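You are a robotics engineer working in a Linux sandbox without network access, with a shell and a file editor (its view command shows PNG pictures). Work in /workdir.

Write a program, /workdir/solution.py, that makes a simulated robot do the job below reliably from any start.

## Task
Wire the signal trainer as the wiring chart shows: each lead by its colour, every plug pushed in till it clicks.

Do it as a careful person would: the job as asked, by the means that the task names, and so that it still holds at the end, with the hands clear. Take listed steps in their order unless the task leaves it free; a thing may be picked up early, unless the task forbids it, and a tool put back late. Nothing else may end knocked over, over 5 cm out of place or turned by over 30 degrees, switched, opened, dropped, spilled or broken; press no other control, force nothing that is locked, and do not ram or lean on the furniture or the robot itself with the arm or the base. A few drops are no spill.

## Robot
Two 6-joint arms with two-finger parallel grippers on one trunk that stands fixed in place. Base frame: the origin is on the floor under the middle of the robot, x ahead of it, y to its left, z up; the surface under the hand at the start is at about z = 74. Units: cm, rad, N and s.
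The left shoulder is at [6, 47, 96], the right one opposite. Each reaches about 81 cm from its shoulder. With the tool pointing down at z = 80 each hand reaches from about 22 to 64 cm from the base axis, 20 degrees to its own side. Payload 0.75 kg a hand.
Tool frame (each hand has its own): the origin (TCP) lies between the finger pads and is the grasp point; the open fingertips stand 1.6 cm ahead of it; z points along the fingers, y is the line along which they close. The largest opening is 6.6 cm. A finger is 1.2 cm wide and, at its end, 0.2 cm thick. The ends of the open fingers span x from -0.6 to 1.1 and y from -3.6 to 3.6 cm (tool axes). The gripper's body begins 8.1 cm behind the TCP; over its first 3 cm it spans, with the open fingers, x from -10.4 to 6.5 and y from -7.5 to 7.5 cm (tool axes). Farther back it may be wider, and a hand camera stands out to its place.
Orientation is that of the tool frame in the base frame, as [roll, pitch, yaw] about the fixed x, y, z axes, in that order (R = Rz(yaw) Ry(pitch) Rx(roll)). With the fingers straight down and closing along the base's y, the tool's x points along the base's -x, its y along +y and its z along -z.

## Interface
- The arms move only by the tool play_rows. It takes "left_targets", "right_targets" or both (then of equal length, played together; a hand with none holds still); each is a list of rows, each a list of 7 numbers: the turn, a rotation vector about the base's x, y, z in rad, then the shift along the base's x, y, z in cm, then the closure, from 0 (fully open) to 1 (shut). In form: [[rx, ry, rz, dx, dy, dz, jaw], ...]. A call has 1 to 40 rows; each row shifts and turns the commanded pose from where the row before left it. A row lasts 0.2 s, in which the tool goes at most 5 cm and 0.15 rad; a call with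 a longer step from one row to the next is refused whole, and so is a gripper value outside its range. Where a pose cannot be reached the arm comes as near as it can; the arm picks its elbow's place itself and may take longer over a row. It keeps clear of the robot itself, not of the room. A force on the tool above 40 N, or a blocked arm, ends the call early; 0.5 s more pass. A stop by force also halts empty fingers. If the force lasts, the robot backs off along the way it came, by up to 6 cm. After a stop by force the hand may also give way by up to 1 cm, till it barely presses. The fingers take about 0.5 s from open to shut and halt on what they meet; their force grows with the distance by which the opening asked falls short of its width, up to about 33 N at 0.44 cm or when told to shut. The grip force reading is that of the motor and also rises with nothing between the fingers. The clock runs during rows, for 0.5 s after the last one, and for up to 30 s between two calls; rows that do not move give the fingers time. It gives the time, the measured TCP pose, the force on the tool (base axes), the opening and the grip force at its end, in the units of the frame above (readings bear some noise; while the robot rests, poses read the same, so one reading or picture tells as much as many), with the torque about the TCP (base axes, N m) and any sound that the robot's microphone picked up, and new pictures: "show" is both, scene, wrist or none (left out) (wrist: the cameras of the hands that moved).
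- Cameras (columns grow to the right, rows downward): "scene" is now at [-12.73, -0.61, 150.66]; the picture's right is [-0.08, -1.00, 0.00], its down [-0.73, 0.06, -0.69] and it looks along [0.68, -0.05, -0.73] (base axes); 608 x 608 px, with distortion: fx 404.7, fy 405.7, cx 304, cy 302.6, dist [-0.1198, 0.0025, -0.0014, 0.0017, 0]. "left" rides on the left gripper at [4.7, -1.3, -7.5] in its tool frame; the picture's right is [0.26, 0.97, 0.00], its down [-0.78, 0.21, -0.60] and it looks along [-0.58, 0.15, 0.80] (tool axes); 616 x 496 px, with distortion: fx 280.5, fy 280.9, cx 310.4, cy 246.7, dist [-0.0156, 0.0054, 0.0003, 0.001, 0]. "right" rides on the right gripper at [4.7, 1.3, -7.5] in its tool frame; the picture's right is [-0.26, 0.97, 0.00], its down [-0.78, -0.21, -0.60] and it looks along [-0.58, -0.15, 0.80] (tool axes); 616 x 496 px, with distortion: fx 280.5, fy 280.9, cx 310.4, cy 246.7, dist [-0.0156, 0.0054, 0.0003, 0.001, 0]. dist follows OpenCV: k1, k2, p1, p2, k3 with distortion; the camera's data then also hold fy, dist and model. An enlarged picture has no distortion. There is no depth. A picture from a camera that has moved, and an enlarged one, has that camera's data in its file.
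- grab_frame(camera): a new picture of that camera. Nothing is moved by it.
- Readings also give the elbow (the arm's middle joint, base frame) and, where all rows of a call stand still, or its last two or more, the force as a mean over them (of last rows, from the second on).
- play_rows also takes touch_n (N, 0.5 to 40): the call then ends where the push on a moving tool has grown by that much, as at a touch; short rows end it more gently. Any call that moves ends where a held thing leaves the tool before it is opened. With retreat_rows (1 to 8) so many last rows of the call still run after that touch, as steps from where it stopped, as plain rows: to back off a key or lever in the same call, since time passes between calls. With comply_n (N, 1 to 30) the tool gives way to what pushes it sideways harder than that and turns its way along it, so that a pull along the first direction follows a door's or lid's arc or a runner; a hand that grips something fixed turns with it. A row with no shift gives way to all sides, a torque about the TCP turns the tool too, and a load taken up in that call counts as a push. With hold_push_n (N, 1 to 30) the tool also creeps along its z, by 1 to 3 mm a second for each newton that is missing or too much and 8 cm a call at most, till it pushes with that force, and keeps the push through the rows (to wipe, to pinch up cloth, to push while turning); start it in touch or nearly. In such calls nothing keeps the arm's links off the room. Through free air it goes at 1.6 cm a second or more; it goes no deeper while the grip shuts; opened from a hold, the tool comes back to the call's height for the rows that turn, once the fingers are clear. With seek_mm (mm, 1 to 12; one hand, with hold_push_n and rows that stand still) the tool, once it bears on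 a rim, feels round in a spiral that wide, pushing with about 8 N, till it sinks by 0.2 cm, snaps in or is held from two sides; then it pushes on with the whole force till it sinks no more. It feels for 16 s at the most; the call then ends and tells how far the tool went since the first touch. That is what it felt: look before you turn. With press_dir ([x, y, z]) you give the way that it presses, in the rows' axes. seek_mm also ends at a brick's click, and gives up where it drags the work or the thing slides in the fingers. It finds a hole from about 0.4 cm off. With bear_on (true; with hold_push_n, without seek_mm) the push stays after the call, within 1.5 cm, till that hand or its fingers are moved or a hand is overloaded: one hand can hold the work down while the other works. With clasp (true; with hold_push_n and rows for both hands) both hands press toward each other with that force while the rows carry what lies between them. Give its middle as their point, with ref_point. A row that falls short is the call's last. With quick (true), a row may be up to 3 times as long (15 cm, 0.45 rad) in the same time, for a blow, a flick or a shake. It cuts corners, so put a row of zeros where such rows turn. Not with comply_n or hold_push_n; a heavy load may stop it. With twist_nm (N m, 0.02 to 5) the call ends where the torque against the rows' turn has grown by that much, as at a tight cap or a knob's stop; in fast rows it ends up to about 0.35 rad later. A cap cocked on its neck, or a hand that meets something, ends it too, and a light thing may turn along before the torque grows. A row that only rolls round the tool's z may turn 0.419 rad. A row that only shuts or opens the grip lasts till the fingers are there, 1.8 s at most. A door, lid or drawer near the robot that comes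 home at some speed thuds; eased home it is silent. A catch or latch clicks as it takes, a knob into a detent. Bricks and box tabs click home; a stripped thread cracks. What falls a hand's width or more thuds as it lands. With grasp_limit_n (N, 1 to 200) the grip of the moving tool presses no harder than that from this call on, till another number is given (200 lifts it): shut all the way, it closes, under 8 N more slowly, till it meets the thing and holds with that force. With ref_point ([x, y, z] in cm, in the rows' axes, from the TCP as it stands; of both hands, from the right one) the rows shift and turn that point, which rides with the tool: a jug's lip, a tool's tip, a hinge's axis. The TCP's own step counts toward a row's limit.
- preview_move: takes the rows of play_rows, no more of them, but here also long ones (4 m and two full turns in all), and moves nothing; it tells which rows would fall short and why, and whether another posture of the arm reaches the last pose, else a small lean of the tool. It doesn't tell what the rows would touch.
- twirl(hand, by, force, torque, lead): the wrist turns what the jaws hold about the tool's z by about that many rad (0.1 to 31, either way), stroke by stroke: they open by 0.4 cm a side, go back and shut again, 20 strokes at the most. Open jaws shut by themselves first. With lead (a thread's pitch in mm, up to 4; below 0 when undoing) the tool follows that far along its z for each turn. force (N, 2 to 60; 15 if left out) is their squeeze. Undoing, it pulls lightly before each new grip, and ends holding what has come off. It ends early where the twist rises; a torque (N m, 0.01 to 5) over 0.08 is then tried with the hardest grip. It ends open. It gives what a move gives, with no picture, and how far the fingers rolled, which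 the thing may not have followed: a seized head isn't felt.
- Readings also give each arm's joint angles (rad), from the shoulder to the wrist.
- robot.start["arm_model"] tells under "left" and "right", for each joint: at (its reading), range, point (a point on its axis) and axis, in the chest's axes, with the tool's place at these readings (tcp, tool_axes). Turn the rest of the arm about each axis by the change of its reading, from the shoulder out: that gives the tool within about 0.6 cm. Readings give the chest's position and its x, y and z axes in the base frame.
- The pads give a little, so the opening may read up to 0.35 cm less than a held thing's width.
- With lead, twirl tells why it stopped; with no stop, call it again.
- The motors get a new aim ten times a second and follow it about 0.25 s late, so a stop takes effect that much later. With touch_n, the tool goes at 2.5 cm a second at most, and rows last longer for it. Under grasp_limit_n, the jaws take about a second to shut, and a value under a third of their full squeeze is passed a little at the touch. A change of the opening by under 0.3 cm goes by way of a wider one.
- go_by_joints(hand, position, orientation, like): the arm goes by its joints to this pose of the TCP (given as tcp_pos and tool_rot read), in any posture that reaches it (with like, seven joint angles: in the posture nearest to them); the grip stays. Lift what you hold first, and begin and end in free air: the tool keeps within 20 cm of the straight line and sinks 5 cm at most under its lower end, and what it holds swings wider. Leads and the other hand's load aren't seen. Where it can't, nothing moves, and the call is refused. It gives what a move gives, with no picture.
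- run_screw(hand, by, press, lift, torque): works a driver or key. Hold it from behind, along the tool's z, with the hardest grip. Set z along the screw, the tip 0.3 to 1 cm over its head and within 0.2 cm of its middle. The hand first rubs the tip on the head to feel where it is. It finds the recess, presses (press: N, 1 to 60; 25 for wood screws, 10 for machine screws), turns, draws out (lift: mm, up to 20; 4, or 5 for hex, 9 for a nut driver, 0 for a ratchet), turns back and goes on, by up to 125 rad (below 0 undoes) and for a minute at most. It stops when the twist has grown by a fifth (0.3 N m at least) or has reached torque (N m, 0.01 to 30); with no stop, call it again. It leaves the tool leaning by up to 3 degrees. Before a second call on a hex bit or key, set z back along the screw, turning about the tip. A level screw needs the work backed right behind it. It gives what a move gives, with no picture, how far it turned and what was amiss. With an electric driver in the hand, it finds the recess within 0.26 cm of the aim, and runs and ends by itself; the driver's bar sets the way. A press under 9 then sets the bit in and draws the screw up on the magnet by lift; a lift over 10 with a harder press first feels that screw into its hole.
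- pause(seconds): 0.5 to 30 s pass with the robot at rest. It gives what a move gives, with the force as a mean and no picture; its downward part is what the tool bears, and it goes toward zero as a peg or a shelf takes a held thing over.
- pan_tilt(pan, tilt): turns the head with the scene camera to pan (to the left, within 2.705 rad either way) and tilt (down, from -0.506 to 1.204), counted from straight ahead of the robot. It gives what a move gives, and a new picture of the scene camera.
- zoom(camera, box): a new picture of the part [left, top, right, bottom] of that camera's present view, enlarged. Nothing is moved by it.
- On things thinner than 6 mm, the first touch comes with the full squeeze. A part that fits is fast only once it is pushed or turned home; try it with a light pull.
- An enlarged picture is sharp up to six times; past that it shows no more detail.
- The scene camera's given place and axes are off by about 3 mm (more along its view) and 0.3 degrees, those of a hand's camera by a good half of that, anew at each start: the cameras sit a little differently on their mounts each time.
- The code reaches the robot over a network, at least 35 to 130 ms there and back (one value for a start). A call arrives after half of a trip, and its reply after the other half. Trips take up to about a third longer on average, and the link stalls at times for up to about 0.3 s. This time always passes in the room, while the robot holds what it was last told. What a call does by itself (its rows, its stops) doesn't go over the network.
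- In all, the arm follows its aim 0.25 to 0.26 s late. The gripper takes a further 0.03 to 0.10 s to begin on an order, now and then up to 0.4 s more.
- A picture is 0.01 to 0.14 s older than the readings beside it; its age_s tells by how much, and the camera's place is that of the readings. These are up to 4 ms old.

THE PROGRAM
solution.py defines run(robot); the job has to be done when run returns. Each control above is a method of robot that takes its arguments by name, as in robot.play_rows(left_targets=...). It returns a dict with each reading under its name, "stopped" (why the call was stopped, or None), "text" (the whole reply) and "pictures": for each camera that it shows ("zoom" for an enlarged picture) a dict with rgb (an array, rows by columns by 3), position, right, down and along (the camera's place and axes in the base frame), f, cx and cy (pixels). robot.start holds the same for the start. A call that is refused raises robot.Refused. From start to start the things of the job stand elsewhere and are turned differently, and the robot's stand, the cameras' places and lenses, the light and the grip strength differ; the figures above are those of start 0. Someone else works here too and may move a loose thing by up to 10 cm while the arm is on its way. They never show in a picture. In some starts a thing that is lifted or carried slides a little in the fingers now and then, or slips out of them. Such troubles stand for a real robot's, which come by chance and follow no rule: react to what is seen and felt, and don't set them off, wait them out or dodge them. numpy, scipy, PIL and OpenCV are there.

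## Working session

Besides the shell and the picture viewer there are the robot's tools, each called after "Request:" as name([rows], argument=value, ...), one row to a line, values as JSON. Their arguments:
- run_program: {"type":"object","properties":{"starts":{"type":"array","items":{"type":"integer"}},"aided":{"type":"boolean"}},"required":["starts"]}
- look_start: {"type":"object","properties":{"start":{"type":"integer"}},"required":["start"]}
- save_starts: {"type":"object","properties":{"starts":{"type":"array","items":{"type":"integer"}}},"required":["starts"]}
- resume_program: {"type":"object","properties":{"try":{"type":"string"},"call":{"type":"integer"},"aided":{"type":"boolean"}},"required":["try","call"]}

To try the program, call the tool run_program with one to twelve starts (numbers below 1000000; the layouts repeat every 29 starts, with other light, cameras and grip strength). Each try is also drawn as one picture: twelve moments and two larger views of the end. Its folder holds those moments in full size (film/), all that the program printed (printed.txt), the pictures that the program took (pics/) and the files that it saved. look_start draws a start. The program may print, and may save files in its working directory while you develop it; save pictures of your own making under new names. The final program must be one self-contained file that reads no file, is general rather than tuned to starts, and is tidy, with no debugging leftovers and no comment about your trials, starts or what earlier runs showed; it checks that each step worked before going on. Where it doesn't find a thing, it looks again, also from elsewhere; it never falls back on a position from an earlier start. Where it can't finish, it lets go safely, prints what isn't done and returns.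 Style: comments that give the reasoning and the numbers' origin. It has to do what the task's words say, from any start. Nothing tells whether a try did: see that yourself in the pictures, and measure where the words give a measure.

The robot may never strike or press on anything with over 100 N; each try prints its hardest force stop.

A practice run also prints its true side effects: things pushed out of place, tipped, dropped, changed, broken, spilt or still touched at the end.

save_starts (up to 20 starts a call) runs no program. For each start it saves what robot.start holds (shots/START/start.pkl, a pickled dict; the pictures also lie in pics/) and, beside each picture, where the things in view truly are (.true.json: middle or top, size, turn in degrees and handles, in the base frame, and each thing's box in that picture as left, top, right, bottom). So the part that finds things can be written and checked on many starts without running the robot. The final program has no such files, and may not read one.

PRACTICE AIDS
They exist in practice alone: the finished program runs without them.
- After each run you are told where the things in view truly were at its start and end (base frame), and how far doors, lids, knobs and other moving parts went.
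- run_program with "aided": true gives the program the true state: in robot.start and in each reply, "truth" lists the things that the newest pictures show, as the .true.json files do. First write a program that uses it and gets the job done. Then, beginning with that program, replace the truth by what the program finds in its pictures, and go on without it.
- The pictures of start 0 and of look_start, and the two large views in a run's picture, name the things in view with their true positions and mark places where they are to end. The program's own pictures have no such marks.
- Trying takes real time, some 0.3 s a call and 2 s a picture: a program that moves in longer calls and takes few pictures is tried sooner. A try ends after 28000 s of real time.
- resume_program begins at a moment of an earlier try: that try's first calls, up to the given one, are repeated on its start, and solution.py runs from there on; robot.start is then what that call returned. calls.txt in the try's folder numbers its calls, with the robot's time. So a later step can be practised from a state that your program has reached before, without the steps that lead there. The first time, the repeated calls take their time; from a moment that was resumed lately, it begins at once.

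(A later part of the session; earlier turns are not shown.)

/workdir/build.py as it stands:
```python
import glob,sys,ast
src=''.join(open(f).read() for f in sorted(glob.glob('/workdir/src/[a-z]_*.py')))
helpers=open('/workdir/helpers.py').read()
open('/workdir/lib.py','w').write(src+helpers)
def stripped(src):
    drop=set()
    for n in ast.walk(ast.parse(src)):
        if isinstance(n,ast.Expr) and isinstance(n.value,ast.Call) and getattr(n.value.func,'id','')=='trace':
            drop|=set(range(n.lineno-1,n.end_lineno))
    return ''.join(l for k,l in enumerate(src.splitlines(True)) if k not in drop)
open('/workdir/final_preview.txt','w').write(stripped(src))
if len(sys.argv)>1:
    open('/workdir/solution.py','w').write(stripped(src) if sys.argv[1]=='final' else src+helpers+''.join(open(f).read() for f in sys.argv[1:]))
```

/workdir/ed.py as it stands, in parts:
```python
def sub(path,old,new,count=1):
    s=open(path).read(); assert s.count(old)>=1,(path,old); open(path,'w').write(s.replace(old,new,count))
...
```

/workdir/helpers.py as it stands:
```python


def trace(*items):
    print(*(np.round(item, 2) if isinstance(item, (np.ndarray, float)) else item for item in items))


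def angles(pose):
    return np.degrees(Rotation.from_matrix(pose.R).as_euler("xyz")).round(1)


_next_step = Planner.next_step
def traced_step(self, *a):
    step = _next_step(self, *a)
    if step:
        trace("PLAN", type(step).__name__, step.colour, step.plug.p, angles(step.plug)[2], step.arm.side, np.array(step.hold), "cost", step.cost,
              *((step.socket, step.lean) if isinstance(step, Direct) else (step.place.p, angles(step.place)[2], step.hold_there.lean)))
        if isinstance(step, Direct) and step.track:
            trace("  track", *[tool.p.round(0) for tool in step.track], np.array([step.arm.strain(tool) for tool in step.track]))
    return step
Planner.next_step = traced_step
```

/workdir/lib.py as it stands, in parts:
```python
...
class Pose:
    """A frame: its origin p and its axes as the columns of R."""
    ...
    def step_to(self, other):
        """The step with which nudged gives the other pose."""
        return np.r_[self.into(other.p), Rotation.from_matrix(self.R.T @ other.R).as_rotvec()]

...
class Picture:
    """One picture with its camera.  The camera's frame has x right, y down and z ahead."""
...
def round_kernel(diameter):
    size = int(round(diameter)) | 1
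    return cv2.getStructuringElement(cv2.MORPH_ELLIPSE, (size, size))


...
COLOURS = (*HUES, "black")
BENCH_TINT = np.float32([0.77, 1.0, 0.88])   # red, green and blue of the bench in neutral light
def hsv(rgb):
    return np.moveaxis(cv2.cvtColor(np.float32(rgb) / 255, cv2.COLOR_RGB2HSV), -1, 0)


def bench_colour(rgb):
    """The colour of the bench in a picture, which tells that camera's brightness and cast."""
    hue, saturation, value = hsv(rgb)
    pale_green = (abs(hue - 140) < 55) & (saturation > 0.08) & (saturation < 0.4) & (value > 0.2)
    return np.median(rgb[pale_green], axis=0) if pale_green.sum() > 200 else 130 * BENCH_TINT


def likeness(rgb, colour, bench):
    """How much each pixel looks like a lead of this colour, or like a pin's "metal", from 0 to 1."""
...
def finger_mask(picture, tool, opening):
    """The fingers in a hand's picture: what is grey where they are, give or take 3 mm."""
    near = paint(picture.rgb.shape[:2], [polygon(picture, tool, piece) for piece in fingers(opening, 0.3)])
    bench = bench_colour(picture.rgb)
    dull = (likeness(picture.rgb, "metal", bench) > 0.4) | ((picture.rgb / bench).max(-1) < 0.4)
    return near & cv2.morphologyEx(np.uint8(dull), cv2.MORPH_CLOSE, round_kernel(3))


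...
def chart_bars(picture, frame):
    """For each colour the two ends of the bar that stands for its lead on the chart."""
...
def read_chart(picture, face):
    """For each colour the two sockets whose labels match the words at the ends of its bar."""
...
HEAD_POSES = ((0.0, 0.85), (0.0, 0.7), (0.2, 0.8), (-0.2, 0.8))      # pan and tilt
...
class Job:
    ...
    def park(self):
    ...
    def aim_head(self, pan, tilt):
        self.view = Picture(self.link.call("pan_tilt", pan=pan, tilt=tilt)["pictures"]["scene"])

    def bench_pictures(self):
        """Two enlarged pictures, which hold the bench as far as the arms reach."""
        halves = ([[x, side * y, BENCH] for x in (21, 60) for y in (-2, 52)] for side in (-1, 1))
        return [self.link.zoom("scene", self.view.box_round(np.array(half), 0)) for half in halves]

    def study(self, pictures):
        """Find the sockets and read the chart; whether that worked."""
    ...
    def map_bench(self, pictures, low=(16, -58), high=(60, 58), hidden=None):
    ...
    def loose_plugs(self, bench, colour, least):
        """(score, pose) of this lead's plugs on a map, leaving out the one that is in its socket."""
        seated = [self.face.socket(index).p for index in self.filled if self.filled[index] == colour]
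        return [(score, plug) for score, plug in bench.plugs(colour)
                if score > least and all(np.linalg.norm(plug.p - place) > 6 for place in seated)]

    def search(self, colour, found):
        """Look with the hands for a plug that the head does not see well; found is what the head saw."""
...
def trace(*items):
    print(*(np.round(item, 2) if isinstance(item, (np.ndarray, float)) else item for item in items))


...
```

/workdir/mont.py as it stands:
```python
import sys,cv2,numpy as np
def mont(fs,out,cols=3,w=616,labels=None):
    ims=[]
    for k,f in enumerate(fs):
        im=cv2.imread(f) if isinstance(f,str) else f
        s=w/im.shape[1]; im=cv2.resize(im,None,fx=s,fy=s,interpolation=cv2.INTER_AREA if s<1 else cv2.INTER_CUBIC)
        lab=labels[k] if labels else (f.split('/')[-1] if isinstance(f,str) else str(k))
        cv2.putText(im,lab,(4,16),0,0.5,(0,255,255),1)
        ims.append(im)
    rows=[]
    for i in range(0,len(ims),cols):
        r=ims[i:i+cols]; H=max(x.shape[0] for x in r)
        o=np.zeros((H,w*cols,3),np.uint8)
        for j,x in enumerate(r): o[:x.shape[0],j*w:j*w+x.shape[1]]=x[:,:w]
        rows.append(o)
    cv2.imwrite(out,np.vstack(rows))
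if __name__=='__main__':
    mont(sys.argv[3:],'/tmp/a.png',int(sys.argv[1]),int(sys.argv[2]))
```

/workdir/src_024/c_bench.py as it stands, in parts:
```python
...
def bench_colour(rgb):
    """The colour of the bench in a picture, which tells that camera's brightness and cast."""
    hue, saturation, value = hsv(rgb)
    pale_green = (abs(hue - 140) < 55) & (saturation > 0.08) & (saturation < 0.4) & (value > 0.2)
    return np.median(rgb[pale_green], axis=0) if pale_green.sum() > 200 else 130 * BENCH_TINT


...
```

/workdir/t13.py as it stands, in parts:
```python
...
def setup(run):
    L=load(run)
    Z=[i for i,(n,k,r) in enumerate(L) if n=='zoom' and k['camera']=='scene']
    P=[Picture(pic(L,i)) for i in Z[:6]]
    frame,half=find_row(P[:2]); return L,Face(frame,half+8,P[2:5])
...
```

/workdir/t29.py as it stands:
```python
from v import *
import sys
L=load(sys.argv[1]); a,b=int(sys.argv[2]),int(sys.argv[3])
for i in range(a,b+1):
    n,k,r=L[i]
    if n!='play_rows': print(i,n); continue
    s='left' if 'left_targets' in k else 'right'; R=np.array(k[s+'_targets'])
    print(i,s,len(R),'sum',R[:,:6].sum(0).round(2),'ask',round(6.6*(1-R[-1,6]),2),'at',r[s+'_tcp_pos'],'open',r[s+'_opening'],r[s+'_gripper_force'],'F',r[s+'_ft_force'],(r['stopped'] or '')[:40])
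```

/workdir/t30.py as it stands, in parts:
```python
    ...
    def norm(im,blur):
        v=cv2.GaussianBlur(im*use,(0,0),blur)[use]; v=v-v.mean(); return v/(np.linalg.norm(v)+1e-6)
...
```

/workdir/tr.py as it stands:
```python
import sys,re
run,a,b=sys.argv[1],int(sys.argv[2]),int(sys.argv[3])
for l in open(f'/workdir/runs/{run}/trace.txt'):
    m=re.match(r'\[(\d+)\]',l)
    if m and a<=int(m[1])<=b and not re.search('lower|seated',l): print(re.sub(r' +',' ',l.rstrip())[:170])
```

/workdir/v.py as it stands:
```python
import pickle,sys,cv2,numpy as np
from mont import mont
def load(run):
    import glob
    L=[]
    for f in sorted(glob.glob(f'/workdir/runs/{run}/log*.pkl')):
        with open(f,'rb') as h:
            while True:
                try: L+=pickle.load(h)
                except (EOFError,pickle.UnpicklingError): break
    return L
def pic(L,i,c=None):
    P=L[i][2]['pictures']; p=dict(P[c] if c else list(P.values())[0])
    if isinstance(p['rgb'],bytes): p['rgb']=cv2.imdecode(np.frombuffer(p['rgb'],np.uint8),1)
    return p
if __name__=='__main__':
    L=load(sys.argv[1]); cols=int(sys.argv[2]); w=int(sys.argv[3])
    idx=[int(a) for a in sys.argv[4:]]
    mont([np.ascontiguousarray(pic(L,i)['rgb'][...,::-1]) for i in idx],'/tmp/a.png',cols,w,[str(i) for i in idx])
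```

View /tmp/a.png

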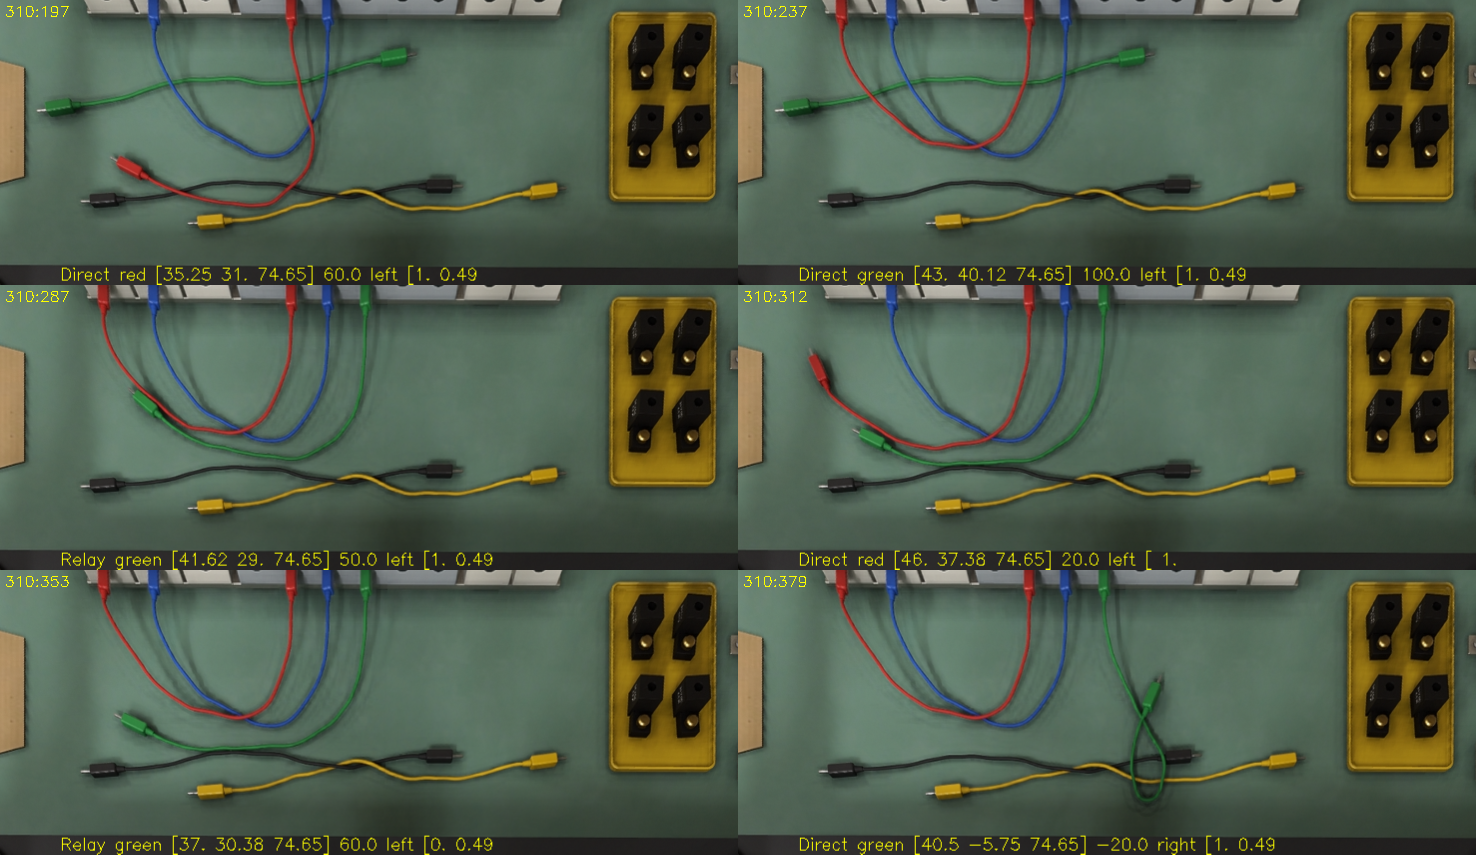

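```bash
cd /workdir && python3 v.py 024_start310 2 600 289 291; python3 tr.py 024_start159 412 446;  python3 t29.py 024_start159 418 436
```

```text
[414] PLUGS yellow:0.91(28 31 70)
[414] PLAN Direct yellow [28.5 31. 74.65] 70.0 left [ 1. 0.49 -0.17 0. 0. ] cost 0.28 2 -0.09
[414] travel left [29.9 29.74 84.57] [-4.96]
[416] hover fit [28.05 31.52 74.6 ] [ 0.4 1.2 69.3] 1.0
[418] refit [ 0.11 -0.23 0.18 -0.88 1.48 -0.12] [-0.5 2.7 69.2] 0.71
[428] refit [ 0.07 -0.13 0.1 0.54 -1.09 -0.16] [-0. 1.6 69.1] 0.97
[428] grasp miss [0.1 0.01 0. ]
[429] gripped 1.24
[431] refit [-0.05 0. 0.04 1.49 2.14 0.06] [10.6 4.1 69.6] 0.25
[431] SETBACK the yellow plug does not show where it should
[431] travel left [30.16 23.26 78.66] [-3.54]
[440] travel left [ 30. 42. 100.] [-3.84]
[443] PLUGS yellow:0.88(30 24 70)
[443] PLAN Direct yellow [29.75 23.75 74.65] 70.0 left [1. 0.49 0. 0. 0. ] cost 0.03 2 -0.09
[443] travel left [29.51 23.08 84.49] [-4.63]
[445] hover fit [29.39 24.41 74.61] [ 1. 1.3 67.7] 1.0
418 zoom
419 left 1 sum [-0.04  0.01  0.    0.33  0.3  -0.78] ask 2.4 at [28.84, 30.91, 78.46] open 2.42 0.1 F [0.4, -1.3, 4.7] 
420 left 1 sum [-0.    0.   -0.01 -0.28 -0.22 -0.34] ask 2.4 at [28.66, 30.82, 78.11] open 2.42 0.1 F [1.3, -0.6, 3.7] 
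421 left 1 sum [ 0.   -0.    0.   -0.07  0.01 -0.38] ask 2.4 at [28.54, 30.86, 77.75] open 2.42 0.1 F [1.5, -2.1, 4.5] 
422 left 1 sum [ 0.   -0.    0.   -0.02 -0.02 -0.42] ask 2.4 at [28.42, 30.96, 77.32] open 2.42 0.0 F [-0.3, -0.4, 3.5] 
423 left 1 sum [-0.   -0.   -0.01  0.02 -0.12 -0.38] ask 2.4 at [28.31, 30.95, 76.85] open 2.42 0.0 F [-1.7, 1.4, 2.8] 
424 left 1 sum [-0.01 -0.01  0.    0.06 -0.1  -0.3 ] ask 2.4 at [28.33, 30.83, 76.54] open 2.42 0.0 F [-2.3, 2.6, 3.8] 
425 left 1 sum [-0.   -0.   -0.   -0.08  0.08 -0.4 ] ask 2.4 at [28.4, 30.73, 76.25] open 2.42 0.1 F [-0.2, -0.5, 3.8] 
426 left 1 sum [ 0.    0.    0.01 -0.17  0.14 -0.49] ask 2.4 at [28.4, 30.76, 75.93] open 2.39 0.0 F [0.0, -1.1, 12.6] 
427 left 1 sum [0.   0.   0.   0.   0.   0.54] ask 2.4 at [28.36, 30.77, 75.94] open 2.43 0.4 F [1.9, -2.7, 1.0] 
428 zoom
429 left 1 sum [0. 0. 0. 0. 0. 0.] ask 0.0 at [28.16, 30.94, 75.9] open 1.24 21.6 F [3.5, -1.9, 0.1] 
430 left 3 sum [-0.03 -0.03  0.01  1.27 -0.71  3.84] ask 0.0 at [29.03, 30.56, 79.34] open 1.24 21.0 F [0.1, -0.3, -6.9] 
431 zoom
432 left 9 sum [ 0.07  0.01  0.01  0.71 -7.05 -1.61] ask 0.0 at [30.0, 23.47, 78.25] open 1.24 20.4 F [-4.4, 5.6, 4.1] 
433 left 4 sum [ 0.    0.   -0.   -0.4   0.29 -1.4 ] ask 0.0 at [29.82, 23.38, 77.02] open 1.23 20.9 F [1.6, -1.7, 3.8] 
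434 left 1 sum [-0.   -0.    0.   -0.    0.   -0.43] ask 0.0 at [29.77, 23.47, 76.61] open 1.23 21.0 F [0.2, 1.3, 4.2] 
435 left 1 sum [-0.01 -0.   -0.   -0.02 -0.06 -0.41] ask 0.0 at [29.77, 23.28, 76.18] open 1.23 21.0 F [0.2, -0.6, 4.1] 
436 left 1 sum [ 0.    0.    0.   -0.08  0.15 -0.38] ask 0.0 at [29.74, 23.31, 75.93] open 1.23 21.1 F [0.2, -0.8, 7.2] 
```

View /tmp/a.png

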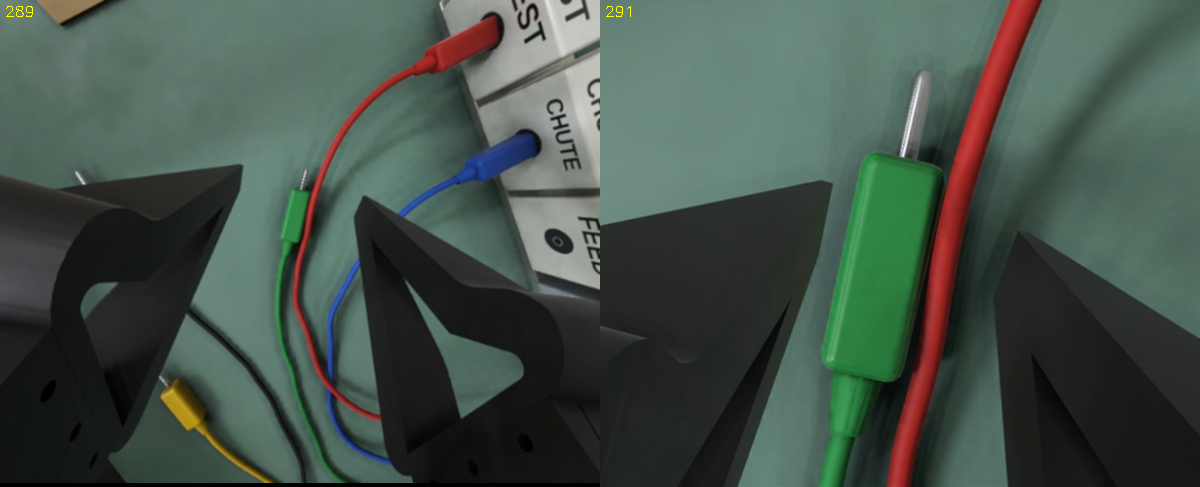

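```bash
cd /workdir && python3 v.py 024_start159 3 480 418 428 431; grep -h "refit" runs/024_*/trace.txt runs/021_*/trace.txt runs/019_*/trace.txt | awk '{print $NF}' | sort -n | head -30 | tr '\n' ' '
```

```text
0.25 0.35 0.36 0.37 0.37 0.38 0.4 0.4 0.41 0.41 0.42 0.42 0.42 0.43 0.44 0.44 0.45 0.46 0.46 0.47 0.47 0.47 0.47 0.47 0.47 0.47 0.48 0.48 0.48 0.49 
```

View /tmp/a.png

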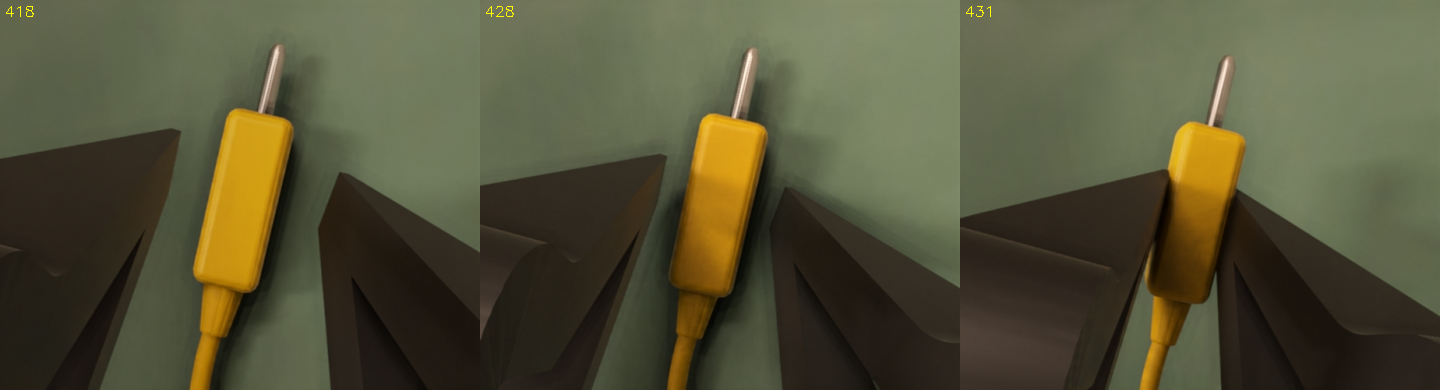

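```bash
cd /workdir && python3 build.py && cat > t58.py <<'E'
from v import *
from lib import *
import sys
L=load(sys.argv[1]); i=int(sys.argv[2]); colour=sys.argv[3]
p=Picture(pic(L,i)); b=bench_colour(p.rgb); print(b)
ims=[np.ascontiguousarray(p.rgb[...,::-1])]
for n in (colour,'metal'):
    ims.append(cv2.cvtColor(np.uint8(255*likeness(p.rgb,n,b)),cv2.COLOR_GRAY2BGR))
r=L[i][2]; s=L[i][1]['camera']
st=[L[j][2] for j in range(i) if s+'_tcp_pos' in L[j][2]][-1]
tool=Pose(st[s+'_tcp_pos'],Rotation.from_euler('xyz',st[s+'_tool_rot']).as_matrix())
ims.append(cv2.cvtColor(np.uint8(255*finger_mask(p,tool,st[s+'_opening'])),cv2.COLOR_GRAY2BGR))
h,sa,v=hsv(p.rgb*np.sqrt(BENCH_TINT*b[1]/b))
for pt in [(320,200),(310,260),(300,330),(275,410),(260,460)]: print(pt,p.rgb[pt[1],pt[0]],h[pt[1],pt[0]],sa[pt[1],pt[0]],v[pt[1],pt[0]])
mont(ims,'/tmp/a.png',4,380,['rgb',colour,'metal','fingers'])
E
python3 t58.py 024_start159 431 yellow
```

```text
[100.1 130.  114.4]
(320, 200) [207 151  17] 42.315784 0.9178743 0.8117647
(310, 260) [160 107  12] 38.513504 0.92499983 0.627451
(300, 330) [91 59  8] 36.86746 0.9120876 0.35686275
(275, 410) [90 57  3] 37.241364 0.96666634 0.3529412
(260, 460) [78 48  0] 36.92306 0.9999996 0.30588236
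```

View /tmp/a.png

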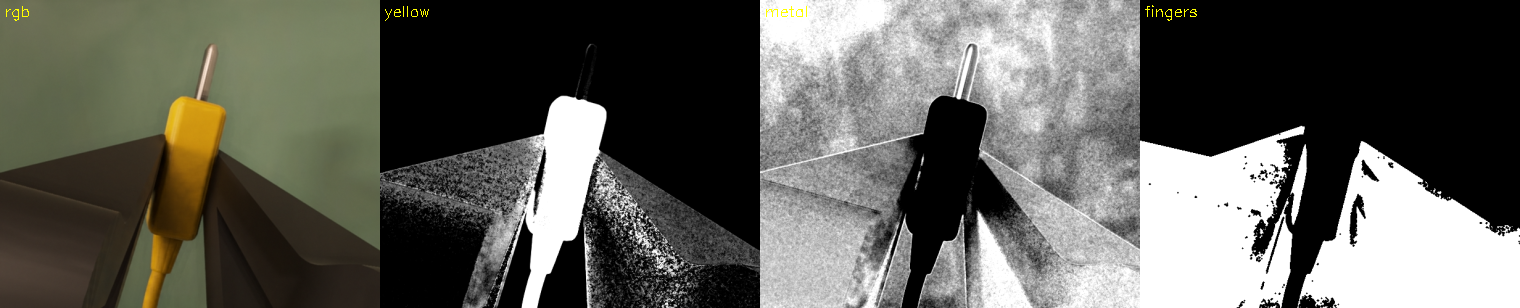

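```bash
cd /workdir && cat > t59.py <<'E'
from v import *
from lib import *
import glob,os,sys
from multiprocessing import Pool
def one(run):
    try: L=load(run)
    except Exception as e: return []
    out=[]
    for i,(n,k,r) in enumerate(L):
        if n in('zoom','grab_frame') and r.get('pictures'):
            p=pic(L,i); rgb=p['rgb'][::4,::4]
            h,s,v=hsv(rgb)
            old=(abs(h-140)<55)&(s>0.08)&(s<0.4)&(v>0.2)
            wide=(abs(h-130)<75)&(s>0.08)&(s<0.5)&(v>0.15)
            if wide.sum()<20: out.append((run,i,k['camera'],0,0,0,0,0,0,0,0));continue
            m=np.median(rgb[wide],0); mo=np.median(rgb[old],0) if old.sum()>12 else 130*BENCH_TINT
            hh,ss,vv=hsv(m[None,None])
            out.append((run,i,k['camera'],old.mean(),wide.mean(),float(hh[0,0]),float(ss[0,0]),float(vv[0,0]),*(mo/m)))
    return out
if __name__=='__main__':
    runs=[os.path.basename(p) for g in ('018','019','021','024') for p in sorted(glob.glob(f'runs/{g}_*'))]
    with Pool(4) as P: R=sum(P.map(one,runs),[])
    pickle.dump(R,open('/tmp/bench.pkl','wb'))
    import collections
    D=collections.defaultdict(list)
    for r in R: D[r[0],r[2]].append(r[3:])
    rows=[]
    for k,v in D.items():
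        v=np.array(v); rows.append((np.median(v[:,2]),k,len(v),np.percentile(v[:,2],[2,98]).round(0),np.percentile(v[:,3],[2,50,98]).round(2),np.percentile(v[:,4],[2,50,98]).round(2),np.percentile(v[:,0]/np.maximum(v[:,1],1e-3),[2,50]).round(2)))
    rows.sort(key=first)
    for r in rows[:12]+rows[-6:]: print(round(r[0]),*r[1:])
    print('sat', np.percentile([r[4][1] for r in rows],[0,5,50,95,100]), 'val',np.percentile([r[5][1] for r in rows],[0,5,50,95,100]))
E
nproc; python3 t59.py
```

```text
2
75 ('024_start159', 'left') 70 [60. 82.] [0.19 0.25 0.26] [0.24 0.42 0.55] [0.   0.01]
95 ('018_start53', 'right') 56 [ 64. 103.] [0.18 0.24 0.28] [0.27 0.37 0.5 ] [0.22 0.7 ]
96 ('024_start181', 'scene') 40 [ 93. 102.] [0.17 0.19 0.21] [0.43 0.53 0.58] [0.8  0.92]
97 ('018_start44', 'left') 61 [ 77. 105.] [0.14 0.21 0.24] [0.27 0.36 0.48] [0.29 0.87]
98 ('024_start159', 'right') 44 [ 84. 105.] [0.14 0.2  0.23] [0.28 0.4  0.52] [0.27 0.87]
98 ('018_start53', 'scene') 30 [ 95. 101.] [0.23 0.24 0.24] [0.33 0.4  0.44] [0.9  0.95]
101 ('018_start53', 'left') 52 [ 73. 105.] [0.16 0.2  0.23] [0.32 0.43 0.59] [0.29 0.92]
106 ('021_start136', 'left') 91 [ 89. 114.] [0.12 0.17 0.19] [0.31 0.46 0.58] [0.46 0.95]
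107 ('024_start159', 'scene') 30 [105. 114.] [0.19 0.2  0.22] [0.33 0.39 0.44] [0.9  0.96]
107 ('024_start339', 'right') 35 [ 75. 142.] [0.17 0.28 0.3 ] [0.34 0.45 0.57] [0.16 0.77]
108 ('018_start49', 'right') 44 [ 60. 117.] [0.13 0.19 0.23] [0.26 0.37 0.49] [0.17 0.89]
108 ('018_start52', 'right') 40 [ 66. 120.] [0.1  0.19 0.22] [0.29 0.4  0.51] [0.31 0.89]
166 ('021_start132', 'scene') 34 [164. 169.] [0.24 0.25 0.26] [0.38 0.45 0.49] [0.96 0.98]
166 ('019_start85', 'right') 40 [144. 183.] [0.11 0.26 0.29] [0.32 0.41 0.56] [0.54 0.84]
167 ('019_start71', 'left') 62 [158. 180.] [0.17 0.22 0.25] [0.36 0.5  0.62] [0.76 0.93]
168 ('021_start132', 'left') 35 [156. 188.] [0.13 0.23 0.26] [0.33 0.46 0.59] [0.79 0.93]
169 ('019_start85', 'scene') 30 [166. 172.] [0.25 0.26 0.27] [0.37 0.42 0.47] [0.9  0.96]
170 ('019_start85', 'left') 62 [163. 192.] [0.16 0.22 0.25] [0.36 0.45 0.61] [0.62 0.89]
sat [0.15  0.168 0.2   0.25  0.28 ] val [0.29  0.358 0.41  0.502 0.55 ]
```

```bash
cd /workdir && cat t33.py; cat dev.py; cat faults.py; cat build.py
```

```text
# planner at a logged moment: all steps with costs.  usage: t33.py RUN idx...
from t13 import *
import lib,time,re
WIR={'red':(0,4),'blue':(1,5),'yellow':(2,3),'green':(6,10),'black':(8,9)}
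def filled_at(run,i):
    f={}
    for l in open(f'runs/{run}/trace.txt'):
        m=re.match(r'\[(\d+)\]\s+seated (\d+) (\w+)',l)
        if m and int(m[1])==i: f[int(m[2])]=m[3]
    return f
def planner_at(run,L,face,i):
    rb=R(); rb.start=L[0][2]; job=Job(rb); job.face=face; job.filled=filled_at(run,i); job.room=Room(face,job.filled); job.wiring=WIR
    job.link.state.update(state(L,i))
    bench=job.map_bench([Picture(pic(L,i-1)),Picture(pic(L,i))]); sockets=job.open_sockets()
    plugs={c:[p for s,p in job.loose_plugs(bench,c,0.5)[:len(sockets[c])]] for c in sockets}
    return job,Planner(job.arms,face,job.room,bench,[]),plugs,sockets
if __name__=='__main__':
    run=sys.argv[1]; L,face=setup(run)
    for i in map(int,sys.argv[2:]):
        job,pl,plugs,sockets=planner_at(run,L,face,i)
        print('==',i,job.filled)
        for c in plugs:
            pair=sockets[c]
            for k in pair: print(' ',c,k,'ways',[(round(w[0],2),w[1].side,round(w[2],2)) for w in pl.socket_ways(k)],'laying',[round(pl.laying(c,w[1],k,[o for o in pair if o!=k][0])[0],2) for w in pl.socket_ways(k)] if len(pair)>1 else '')
            for p in plugs[c]:
                print('   plug',p.p,angles(p)[2],'holds',[[round(h[0],2) for h in pl.holds(a,c,p,[True],[PLUG_IN_PITCH],(0,-0.7))[:2]] for a in job.arms])
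                for k in pair:
                    ds=sorted(pl.direct(c,p,k,next((o for o in pair if o!=k),None)),key=first)
                    if ds: print('      direct',k,ds[0].arm.side,round(ds[0].cost,2))


import pickle, traceback, time
np.set_printoptions(precision=2, suppress=True, linewidth=200)
LOG = []
OUT = open('trace.txt', 'w')
_call = Link.call
def record(item):
    pickle.dump([item], open(f'log{len(LOG) // 200:02d}.pkl', 'ab')); LOG.append(None)
def logged(self, name, **k):
    r = _call(self, name, **k)
    r2 = {a: b for a, b in r.items()}
    if 'pictures' in r2:
        r2['pictures'] = {c: {**p, 'rgb': cv2.imencode('.png', np.ascontiguousarray(p['rgb']))[1].tobytes()} for c, p in r['pictures'].items()}
    record((name, k, r2))
    if r.get('heard') and r['heard'] != 'snap': trace('HEARD', r['heard'])
    return r
Link.call = logged
def trace(*items):
    print(f'[{len(LOG)-1}]', *(np.round(item, 2) if isinstance(item, (np.ndarray, float)) else item for item in items), file=OUT, flush=True)

_run = run
def run(robot):
    record(('start', {}, robot.start))
    try:
        _run(robot)
    except Exception:
        traceback.print_exc(file=OUT); print('CRASH')


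# ---- injected faults (development only)
ARMS = {}
_init = Arm.__init__
def init(self, link, side):
    _init(self, link, side); ARMS[side] = self
Arm.__init__ = init
FAULT = {"rng": None, "drops": 0, "slides": 0, "moves": 0}
def rng(link):
    if FAULT["rng"] is None:
        FAULT["rng"] = np.random.default_rng(int(abs(link.robot.start["left_tcp_pos"][0] * 1000 + link.robot.start["right_tcp_pos"][1] * 77777)) + SEED)
    return FAULT["rng"]
SEED = 0
_logged = Link.call
def faulty(self, name, **k):
    if name == "play_rows":
        side = "left" if "left_targets" in k else "right"
        arm, rows, r = ARMS[side], k[side + "_targets"], rng(self)
        carried = arm.held is not None and arm.asked == 0 and arm.opening > 0.15 and np.abs(np.array(rows)[:, 3:6]).max() > 0.5
        if carried and FAULT["drops"] < 4 and r.random() < 1 - 0.9965 ** len(rows):
            FAULT["drops"] += 1
            n = int(r.integers(len(rows))) + 1
            reply = _logged(self, name, **{side + "_targets": rows[:n]})
            if reply["stopped"]:
                return reply
            trace("FAULT drop at", arm.pose.p)
            _logged(self, name, **{side + "_targets": [[0] * 6 + [0.6]] * 4})
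            reply = _logged(self, name, **{side + "_targets": [[0] * 6 + [1.0]] * 4})
            return {**reply, "stopped": "the held thing left the tool"}
        if carried and r.random() < 1 - 0.994 ** len(rows):
            step = np.r_[r.uniform(-0.4, 0.4), 0, r.uniform(-0.3, 0.3), 0, r.uniform(-0.2, 0.2), 0]
            arm.held = arm.held.nudged(step); trace("FAULT slide", step)
    return _logged(self, name, **k)
Link.call = faulty
_traced = Planner.next_step
def moved(self, *a):
    step = _traced(self, *a); r = rng(self.arms[0].link)
    if step and FAULT["moves"] < 2 and r.random() < 0.12:
        FAULT["moves"] += 1
        shift = np.r_[r.uniform(-5, 1), r.uniform(-7, 7), 0]; trace("FAULT moved", shift)
        step = step._replace(plug=step.plug.shifted(shift))
    return step
Planner.next_step = moved
import glob,sys,ast
src=''.join(open(f).read() for f in sorted(glob.glob('/workdir/src/[a-z]_*.py')))
helpers=open('/workdir/helpers.py').read()
open('/workdir/lib.py','w').write(src+helpers)
def stripped(src):
    drop=set()
    for n in ast.walk(ast.parse(src)):
        if isinstance(n,ast.Expr) and isinstance(n.value,ast.Call) and getattr(n.value.func,'id','')=='trace':
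            drop|=set(range(n.lineno-1,n.end_lineno))
    return ''.join(l for k,l in enumerate(src.splitlines(True)) if k not in drop)
open('/workdir/final_preview.txt','w').write(stripped(src))
if len(sys.argv)>1:
    open('/workdir/solution.py','w').write(stripped(src) if sys.argv[1]=='final' else src+helpers+''.join(open(f).read() for f in sys.argv[1:]))
```

```bash
cd /workdir && cat > replay.py <<'E'
# feed a logged run's replies to the present code: replay.py MODULE RUN...   (trace goes to /tmp/replay_RUN.txt)
from v import *
import importlib,sys,time,io,contextlib
from multiprocessing import Pool
class Diverged(BaseException): pass
class Fake:
    class Refused(Exception): pass
    def __init__(s,L): s.L=L; s.i=0; s.start=L[0][2]; s.worst=0
    def __getattr__(s,name):
        def call(**k):
            s.i+=1
            if s.i>=len(s.L) or s.L[s.i][0]!=name or set(k)!=set(s.L[s.i][1]): raise Diverged(f'{s.i} {name}')
            n,k0,r=s.L[s.i]; r=dict(r)
            if name=='play_rows':
                key=list(k)[0]; s.worst=max(s.worst,np.abs(np.array(k[key])[:,3:6].sum(0)-np.array(k0[key])[:,3:6].sum(0)).max())
            if r.get('pictures'): r['pictures']={c:pic(s.L,s.i,c) for c in r['pictures']}
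            return r
        return call
def one(a):
    mod,run=a
    m=importlib.import_module(mod); L=load(run); f=Fake(L); out=open(f'/tmp/replay_{run}.txt','w')
    np.set_printoptions(precision=2,suppress=True,linewidth=200)
    m.trace=lambda *items: print(f'[{f.i}]',*(np.round(x,2) if isinstance(x,(np.ndarray,float)) else x for x in items),file=out,flush=True)
    t=time.time(); buf=io.StringIO()
    try:
        with contextlib.redirect_stdout(buf): m.run(f)
        res='end'
    except Diverged as d: res=f'diverged at {d}'
    return f'{run} {res} of {len(L)} worst shift diff {f.worst:.3f} {time.time()-t:.0f}s {buf.getvalue()!r}'
if __name__=='__main__':
    with Pool(2) as P:
        for r in P.imap(one,[(sys.argv[1],r) for r in sys.argv[2:]]): print(r,flush=True)
E
python3 - <<'E'
from ed import *
sub('src/c_bench.py','''    pale_green = (abs(hue - 140) < 55) & (saturation > 0.08) & (saturation < 0.4) & (value > 0.2)
''','''    # A warm cast takes its hue down to 70 degrees, a cold one up to 190; what is grey stays outside these.
    pale_green = (hue > 58) & (hue < 198) & (saturation > 0.08) & (saturation < 0.4) & (value > 0.2)
''')
E
python3 build.py && OMP_NUM_THREADS=1 python3 replay.py lib 024_start159 018_start53 2>&1 | tail; for f in runs/024_start159/trace.txt /tmp/replay_024_start159.txt; do grep refit $f | head -40 | awk '{print $NF}' | tr '\n' ' '; echo; done
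```

```text
024_start159 diverged at 432 zoom of 487 worst shift diff 0.520 212s ''
018_start53 diverged at 25 zoom of 466 worst shift diff 2.459 20s ''
0.95 0.88 0.44 0.36 0.89 0.68 0.55 0.58 0.88 0.7 0.58 0.52 0.72 0.77 0.58 0.57 0.86 0.73 0.61 0.58 0.89 0.85 0.56 0.63 0.82 0.7 0.51 0.64 0.9 0.81 0.35 0.54 0.74 0.67 0.37 0.64 0.71 0.97 0.25 0.9 
0.94 0.69 0.44 0.37 0.89 0.6 0.55 0.58 0.88 0.7 0.57 0.53 0.71 0.78 0.58 0.57 0.85 0.72 0.61 0.58 0.88 0.85 0.57 0.63 0.92 0.68 0.62 0.64 0.9 0.76 0.54 0.57 0.91 0.6 0.64 0.65 0.99 0.77 0.6 
```

```bash
cd /workdir && cat t13.py | head -40; cat > t60.py <<'E'
# first look (study + plugs) under extreme casts
from replay import *
import lib,glob,os,replay
from lib import *
TARGETS={'asis':None,'warm':(112,120,84),'cold':(84,120,124),'warmdark':(66,70,50),'coldbright':(110,158,162),'magenta':(104,118,112),'green':(84,125,92)}
def one(run):
    L=load(run); out=[]; ref=None
    b=bench_colour(pic(L,[i for i in range(1,20) if L[i][0]=='zoom'][0])['rgb'])
    for name,t in TARGETS.items():
        g=np.ones(3) if t is None else np.array(t)/b
        def tinted(L,i,c=None):
            p=v.pic(L,i,c); p['rgb']=np.uint8(np.clip(p['rgb']*g,0,255)); return p
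        replay.pic=tinted
        f=Fake(L); job=Job(f)
        try:
            job.park(); job.aim_head(*HEAD_POSES[0]); ok=job.study(job.bench_pictures())
            if not ok: out.append(f'{name}:NOSTUDY'); continue
            bench=job.map_bench(job.bench_pictures())
        except Diverged as d: out.append(f'{name}:DIV{d}'); continue
        P={c:job.loose_plugs(bench,c,0.35)[:3] for c in COLOURS}
        W={c:tuple(map(int,s)) for c,s in job.wiring.items()}
        if ref is None: ref=(W,P); continue
        bad=[] if W==ref[0] else ['WIRING']
        for c in COLOURS:
            for s,p in ref[1][c][:2]:
                m=[(s2,q) for s2,q in P[c][:2] if np.linalg.norm(q.p-p.p)<1.2 and abs(p.step_to(q)[5])<0.5 and s2>0.5]
                if not m: bad.append(f'{c}{s:.2f}->{[round(x[0],2) for x in P[c]]}')
        if bad: out.append(f'{name}:{bad}')
    return run,b,out
import v
lib.trace=lambda *a:None
if __name__=='__main__':
    runs=[os.path.basename(p) for g in sys.argv[1:] for p in sorted(glob.glob(f'runs/{g}*'))]
    with Pool(2) as P:
        for r in P.imap(one,runs): print(*r,flush=True)
E
OMP_NUM_THREADS=1 timeout 570 python3 t60.py 024_ 021_
```

```text
from t9 import *
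import lib
def setup(run):
    L=load(run)
    Z=[i for i,(n,k,r) in enumerate(L) if n=='zoom' and k['camera']=='scene']
    P=[Picture(pic(L,i)) for i in Z[:6]]
    frame,half=find_row(P[:2]); return L,Face(frame,half+8,P[2:5])
def state(L,i):
    st={}
    for n,k,r in L[:i+1]: st.update(r)
    return st
if __name__=='__main__':
    L,face=setup('011_start4'); st=state(L,20); P=Picture(pic(L,20))
    ims=[]
    cw=lib.cut_word
    def spy(d,l):
        w=cw(d,l); ims.append(cv2.cvtColor(np.uint8(255-255*d),cv2.COLOR_GRAY2BGR))
        if w is not None: ims.append(cv2.cvtColor(np.uint8(255-255*w),cv2.COLOR_GRAY2BGR)); print(np.round([word_match(w,x) for x in face.words],2))
        return w
    lib.cut_word=spy
    print(lib.find_socket(P,face,1,finger_mask(P,toolpose(st,'left'),1.2)))
    ims.append(cv2.cvtColor(np.uint8(255-255*face.words[1]),cv2.COLOR_GRAY2BGR))
    mont(ims,'/tmp/a.png',4,350)
024_start149 [114. 136. 121.] ['warm:NOSTUDY', 'cold:NOSTUDY', 'warmdark:NOSTUDY', 'coldbright:NOSTUDY', 'green:NOSTUDY']
024_start152 [ 94. 118. 104.] ['warm:NOSTUDY', 'warmdark:NOSTUDY']
024_start153 [ 78. 100.  85.] ['warm:NOSTUDY', 'warmdark:NOSTUDY']
024_start159 [ 93. 111.  88.] ['warm:NOSTUDY', 'cold:NOSTUDY', 'warmdark:NOSTUDY', 'coldbright:NOSTUDY']
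024_start160 [110. 134. 115.] ['warm:NOSTUDY', 'cold:NOSTUDY', 'warmdark:NOSTUDY', 'coldbright:NOSTUDY']
024_start171 [ 85. 112.  99.] ['warm:NOSTUDY', 'warmdark:NOSTUDY']
024_start181 [133. 148. 121.] ['asis:NOSTUDY', 'warm:NOSTUDY', 'cold:NOSTUDY', 'warmdark:NOSTUDY', 'coldbright:NOSTUDY', 'magenta:NOSTUDY', 'green:NOSTUDY']
024_start281 [120. 147. 127.] ['warm:NOSTUDY', 'cold:NOSTUDY', 'warmdark:NOSTUDY', 'coldbright:NOSTUDY', 'green:NOSTUDY']
024_start310 [ 92. 115.  97.] ['warm:NOSTUDY', 'warmdark:NOSTUDY']
024_start339 [109. 132. 116.] ['warm:NOSTUDY', 'cold:NOSTUDY', 'warmdark:NOSTUDY', 'green:NOSTUDY']
021_start117 [ 92. 126. 113.] ['warm:NOSTUDY', 'warmdark:NOSTUDY']
021_start123 [114. 141. 126.] ['warm:NOSTUDY', 'cold:NOSTUDY', 'warmdark:NOSTUDY', 'green:NOSTUDY']
021_start124 [ 92. 117.  98.] ['warm:NOSTUDY', 'warmdark:NOSTUDY']
021_start130 [ 85. 110.  99.] ['warm:NOSTUDY', 'cold:NOSTUDY', 'warmdark:NOSTUDY']
021_start131 [ 88. 109.  96.] ['warm:NOSTUDY', 'warmdark:NOSTUDY']
021_start132 [ 90. 119. 112.] ['warm:NOSTUDY', 'warmdark:NOSTUDY']
021_start136 [102. 124. 102.] ['warm:NOSTUDY', 'cold:NOSTUDY', 'warmdark:NOSTUDY', 'coldbright:NOSTUDY', 'green:NOSTUDY']
021_start138 [ 94. 115.  93.] ['warm:NOSTUDY', 'cold:NOSTUDY', 'warmdark:NOSTUDY']
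021_start142 [103. 132. 115.] ['warm:NOSTUDY', 'warmdark:NOSTUDY']
021_start144 [ 87. 111. 103.] ['warm:NOSTUDY', 'warmdark:NOSTUDY']
numpy/_core/fromnumeric.py:3860: RuntimeWarning: Mean of empty slice.
  return _methods._mean(a, axis=axis, dtype=dtype,
numpy/_core/_methods.py:136: RuntimeWarning: invalid value encountered in divide
  ret = um.true_divide(
```

```bash
cd /workdir && python3 - <<'E'
from v import *
from lib import *
L=load('024_start181')
print([(i,L[i][0]) for i in range(1,30)])
P=[i for i in range(30) if L[i][0]=='pan_tilt']
ims=[np.ascontiguousarray(pic(L,i)['rgb'][...,::-1]) for i in P[:3]]
mont(ims,'/tmp/a.png',3,600,[str(i) for i in P[:3]])
import glob,os
for r in sorted(glob.glob('runs/01[89]_*')+glob.glob('runs/02[014]_*')):
    t=open(r+'/trace.txt').read()
    import re
    m=re.search(r"\[(\d+)\] \{'",t)
    if m and int(m[1])>10: print(r,m[1])
E
```

```text
[(1, 'play_rows'), (2, 'play_rows'), (3, 'pan_tilt'), (4, 'zoom'), (5, 'zoom'), (6, 'zoom'), (7, 'zoom'), (8, 'zoom'), (9, 'zoom'), (10, 'pan_tilt'), (11, 'zoom'), (12, 'zoom'), (13, 'zoom'), (14, 'zoom'), (15, 'zoom'), (16, 'zoom'), (17, 'zoom'), (18, 'zoom'), (19, 'play_rows'), (20, 'grab_frame'), (21, 'play_rows'), (22, 'zoom'), (23, 'play_rows'), (24, 'play_rows'), (25, 'play_rows'), (26, 'play_rows'), (27, 'play_rows'), (28, 'play_rows'), (29, 'play_rows')]
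runs/024_start181 16
```

View /tmp/a.png

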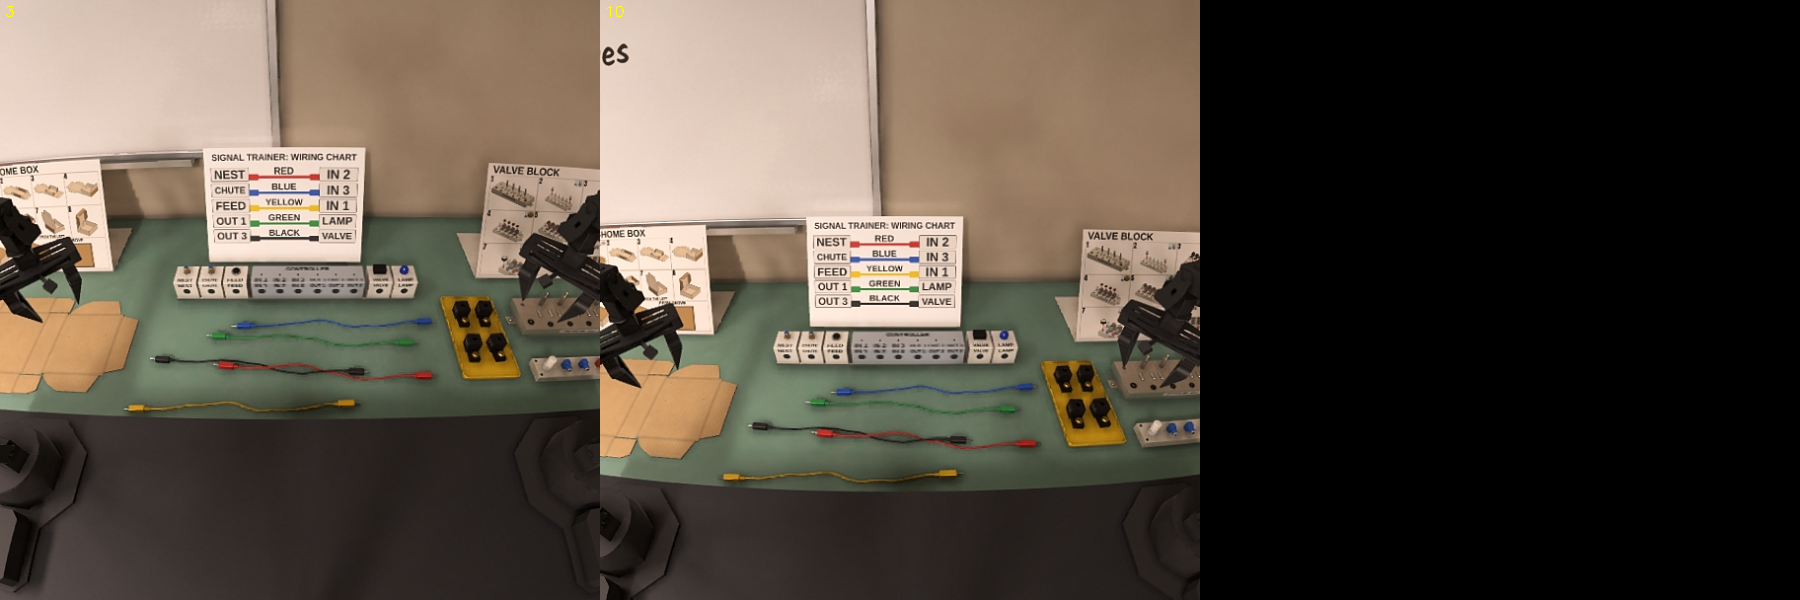

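```bash
cd /workdir && cat > t61.py <<'E'
from t13 import *
import sys
L,face=setup(sys.argv[1]); g=np.array(eval(sys.argv[3])) if len(sys.argv)>3 else 1
p=pic(L,int(sys.argv[2])); p['rgb']=np.uint8(np.clip(p['rgb']*g,0,255)); P=Picture(p)
bars=chart_bars(P,face.frame); print({c:b.round(0).tolist() for c,b in bars.items()}); print(len(face.places),[w is None for w in face.words])
scale=P.focal[0]/100
paper=cv2.morphologyEx(P.rgb,cv2.MORPH_CLOSE,round_kernel(3*scale)); _,s,v=hsv(paper)
white=(s<0.25)&(v>0.6*np.percentile(v,95)); light=np.median(paper[white],axis=0)*BENCH_TINT*0.8; print(np.median(paper[white],axis=0))
ims=[np.ascontiguousarray(P.rgb[...,::-1]),cv2.cvtColor(np.uint8(white*255),cv2.COLOR_GRAY2BGR)]+[cv2.cvtColor(np.uint8(255*likeness(P.rgb,c,light)),cv2.COLOR_GRAY2BGR) for c in ('black','yellow')]
mont(ims,'/tmp/a.png',4,400)
print(read_chart(P,face))
E
python3 t61.py 024_start181 9
```

```text
{'yellow': [[200.0, 316.0], [417.0, 316.0]], 'green': [[204.0, 364.0], [414.0, 364.0]], 'blue': [[198.0, 267.0], [418.0, 267.0]], 'black': [[203.0, 410.0], [416.0, 411.0]]}
11 [False, False, False, False, False, False, False, False, False, False, False]
[255. 252. 240.]
None
```

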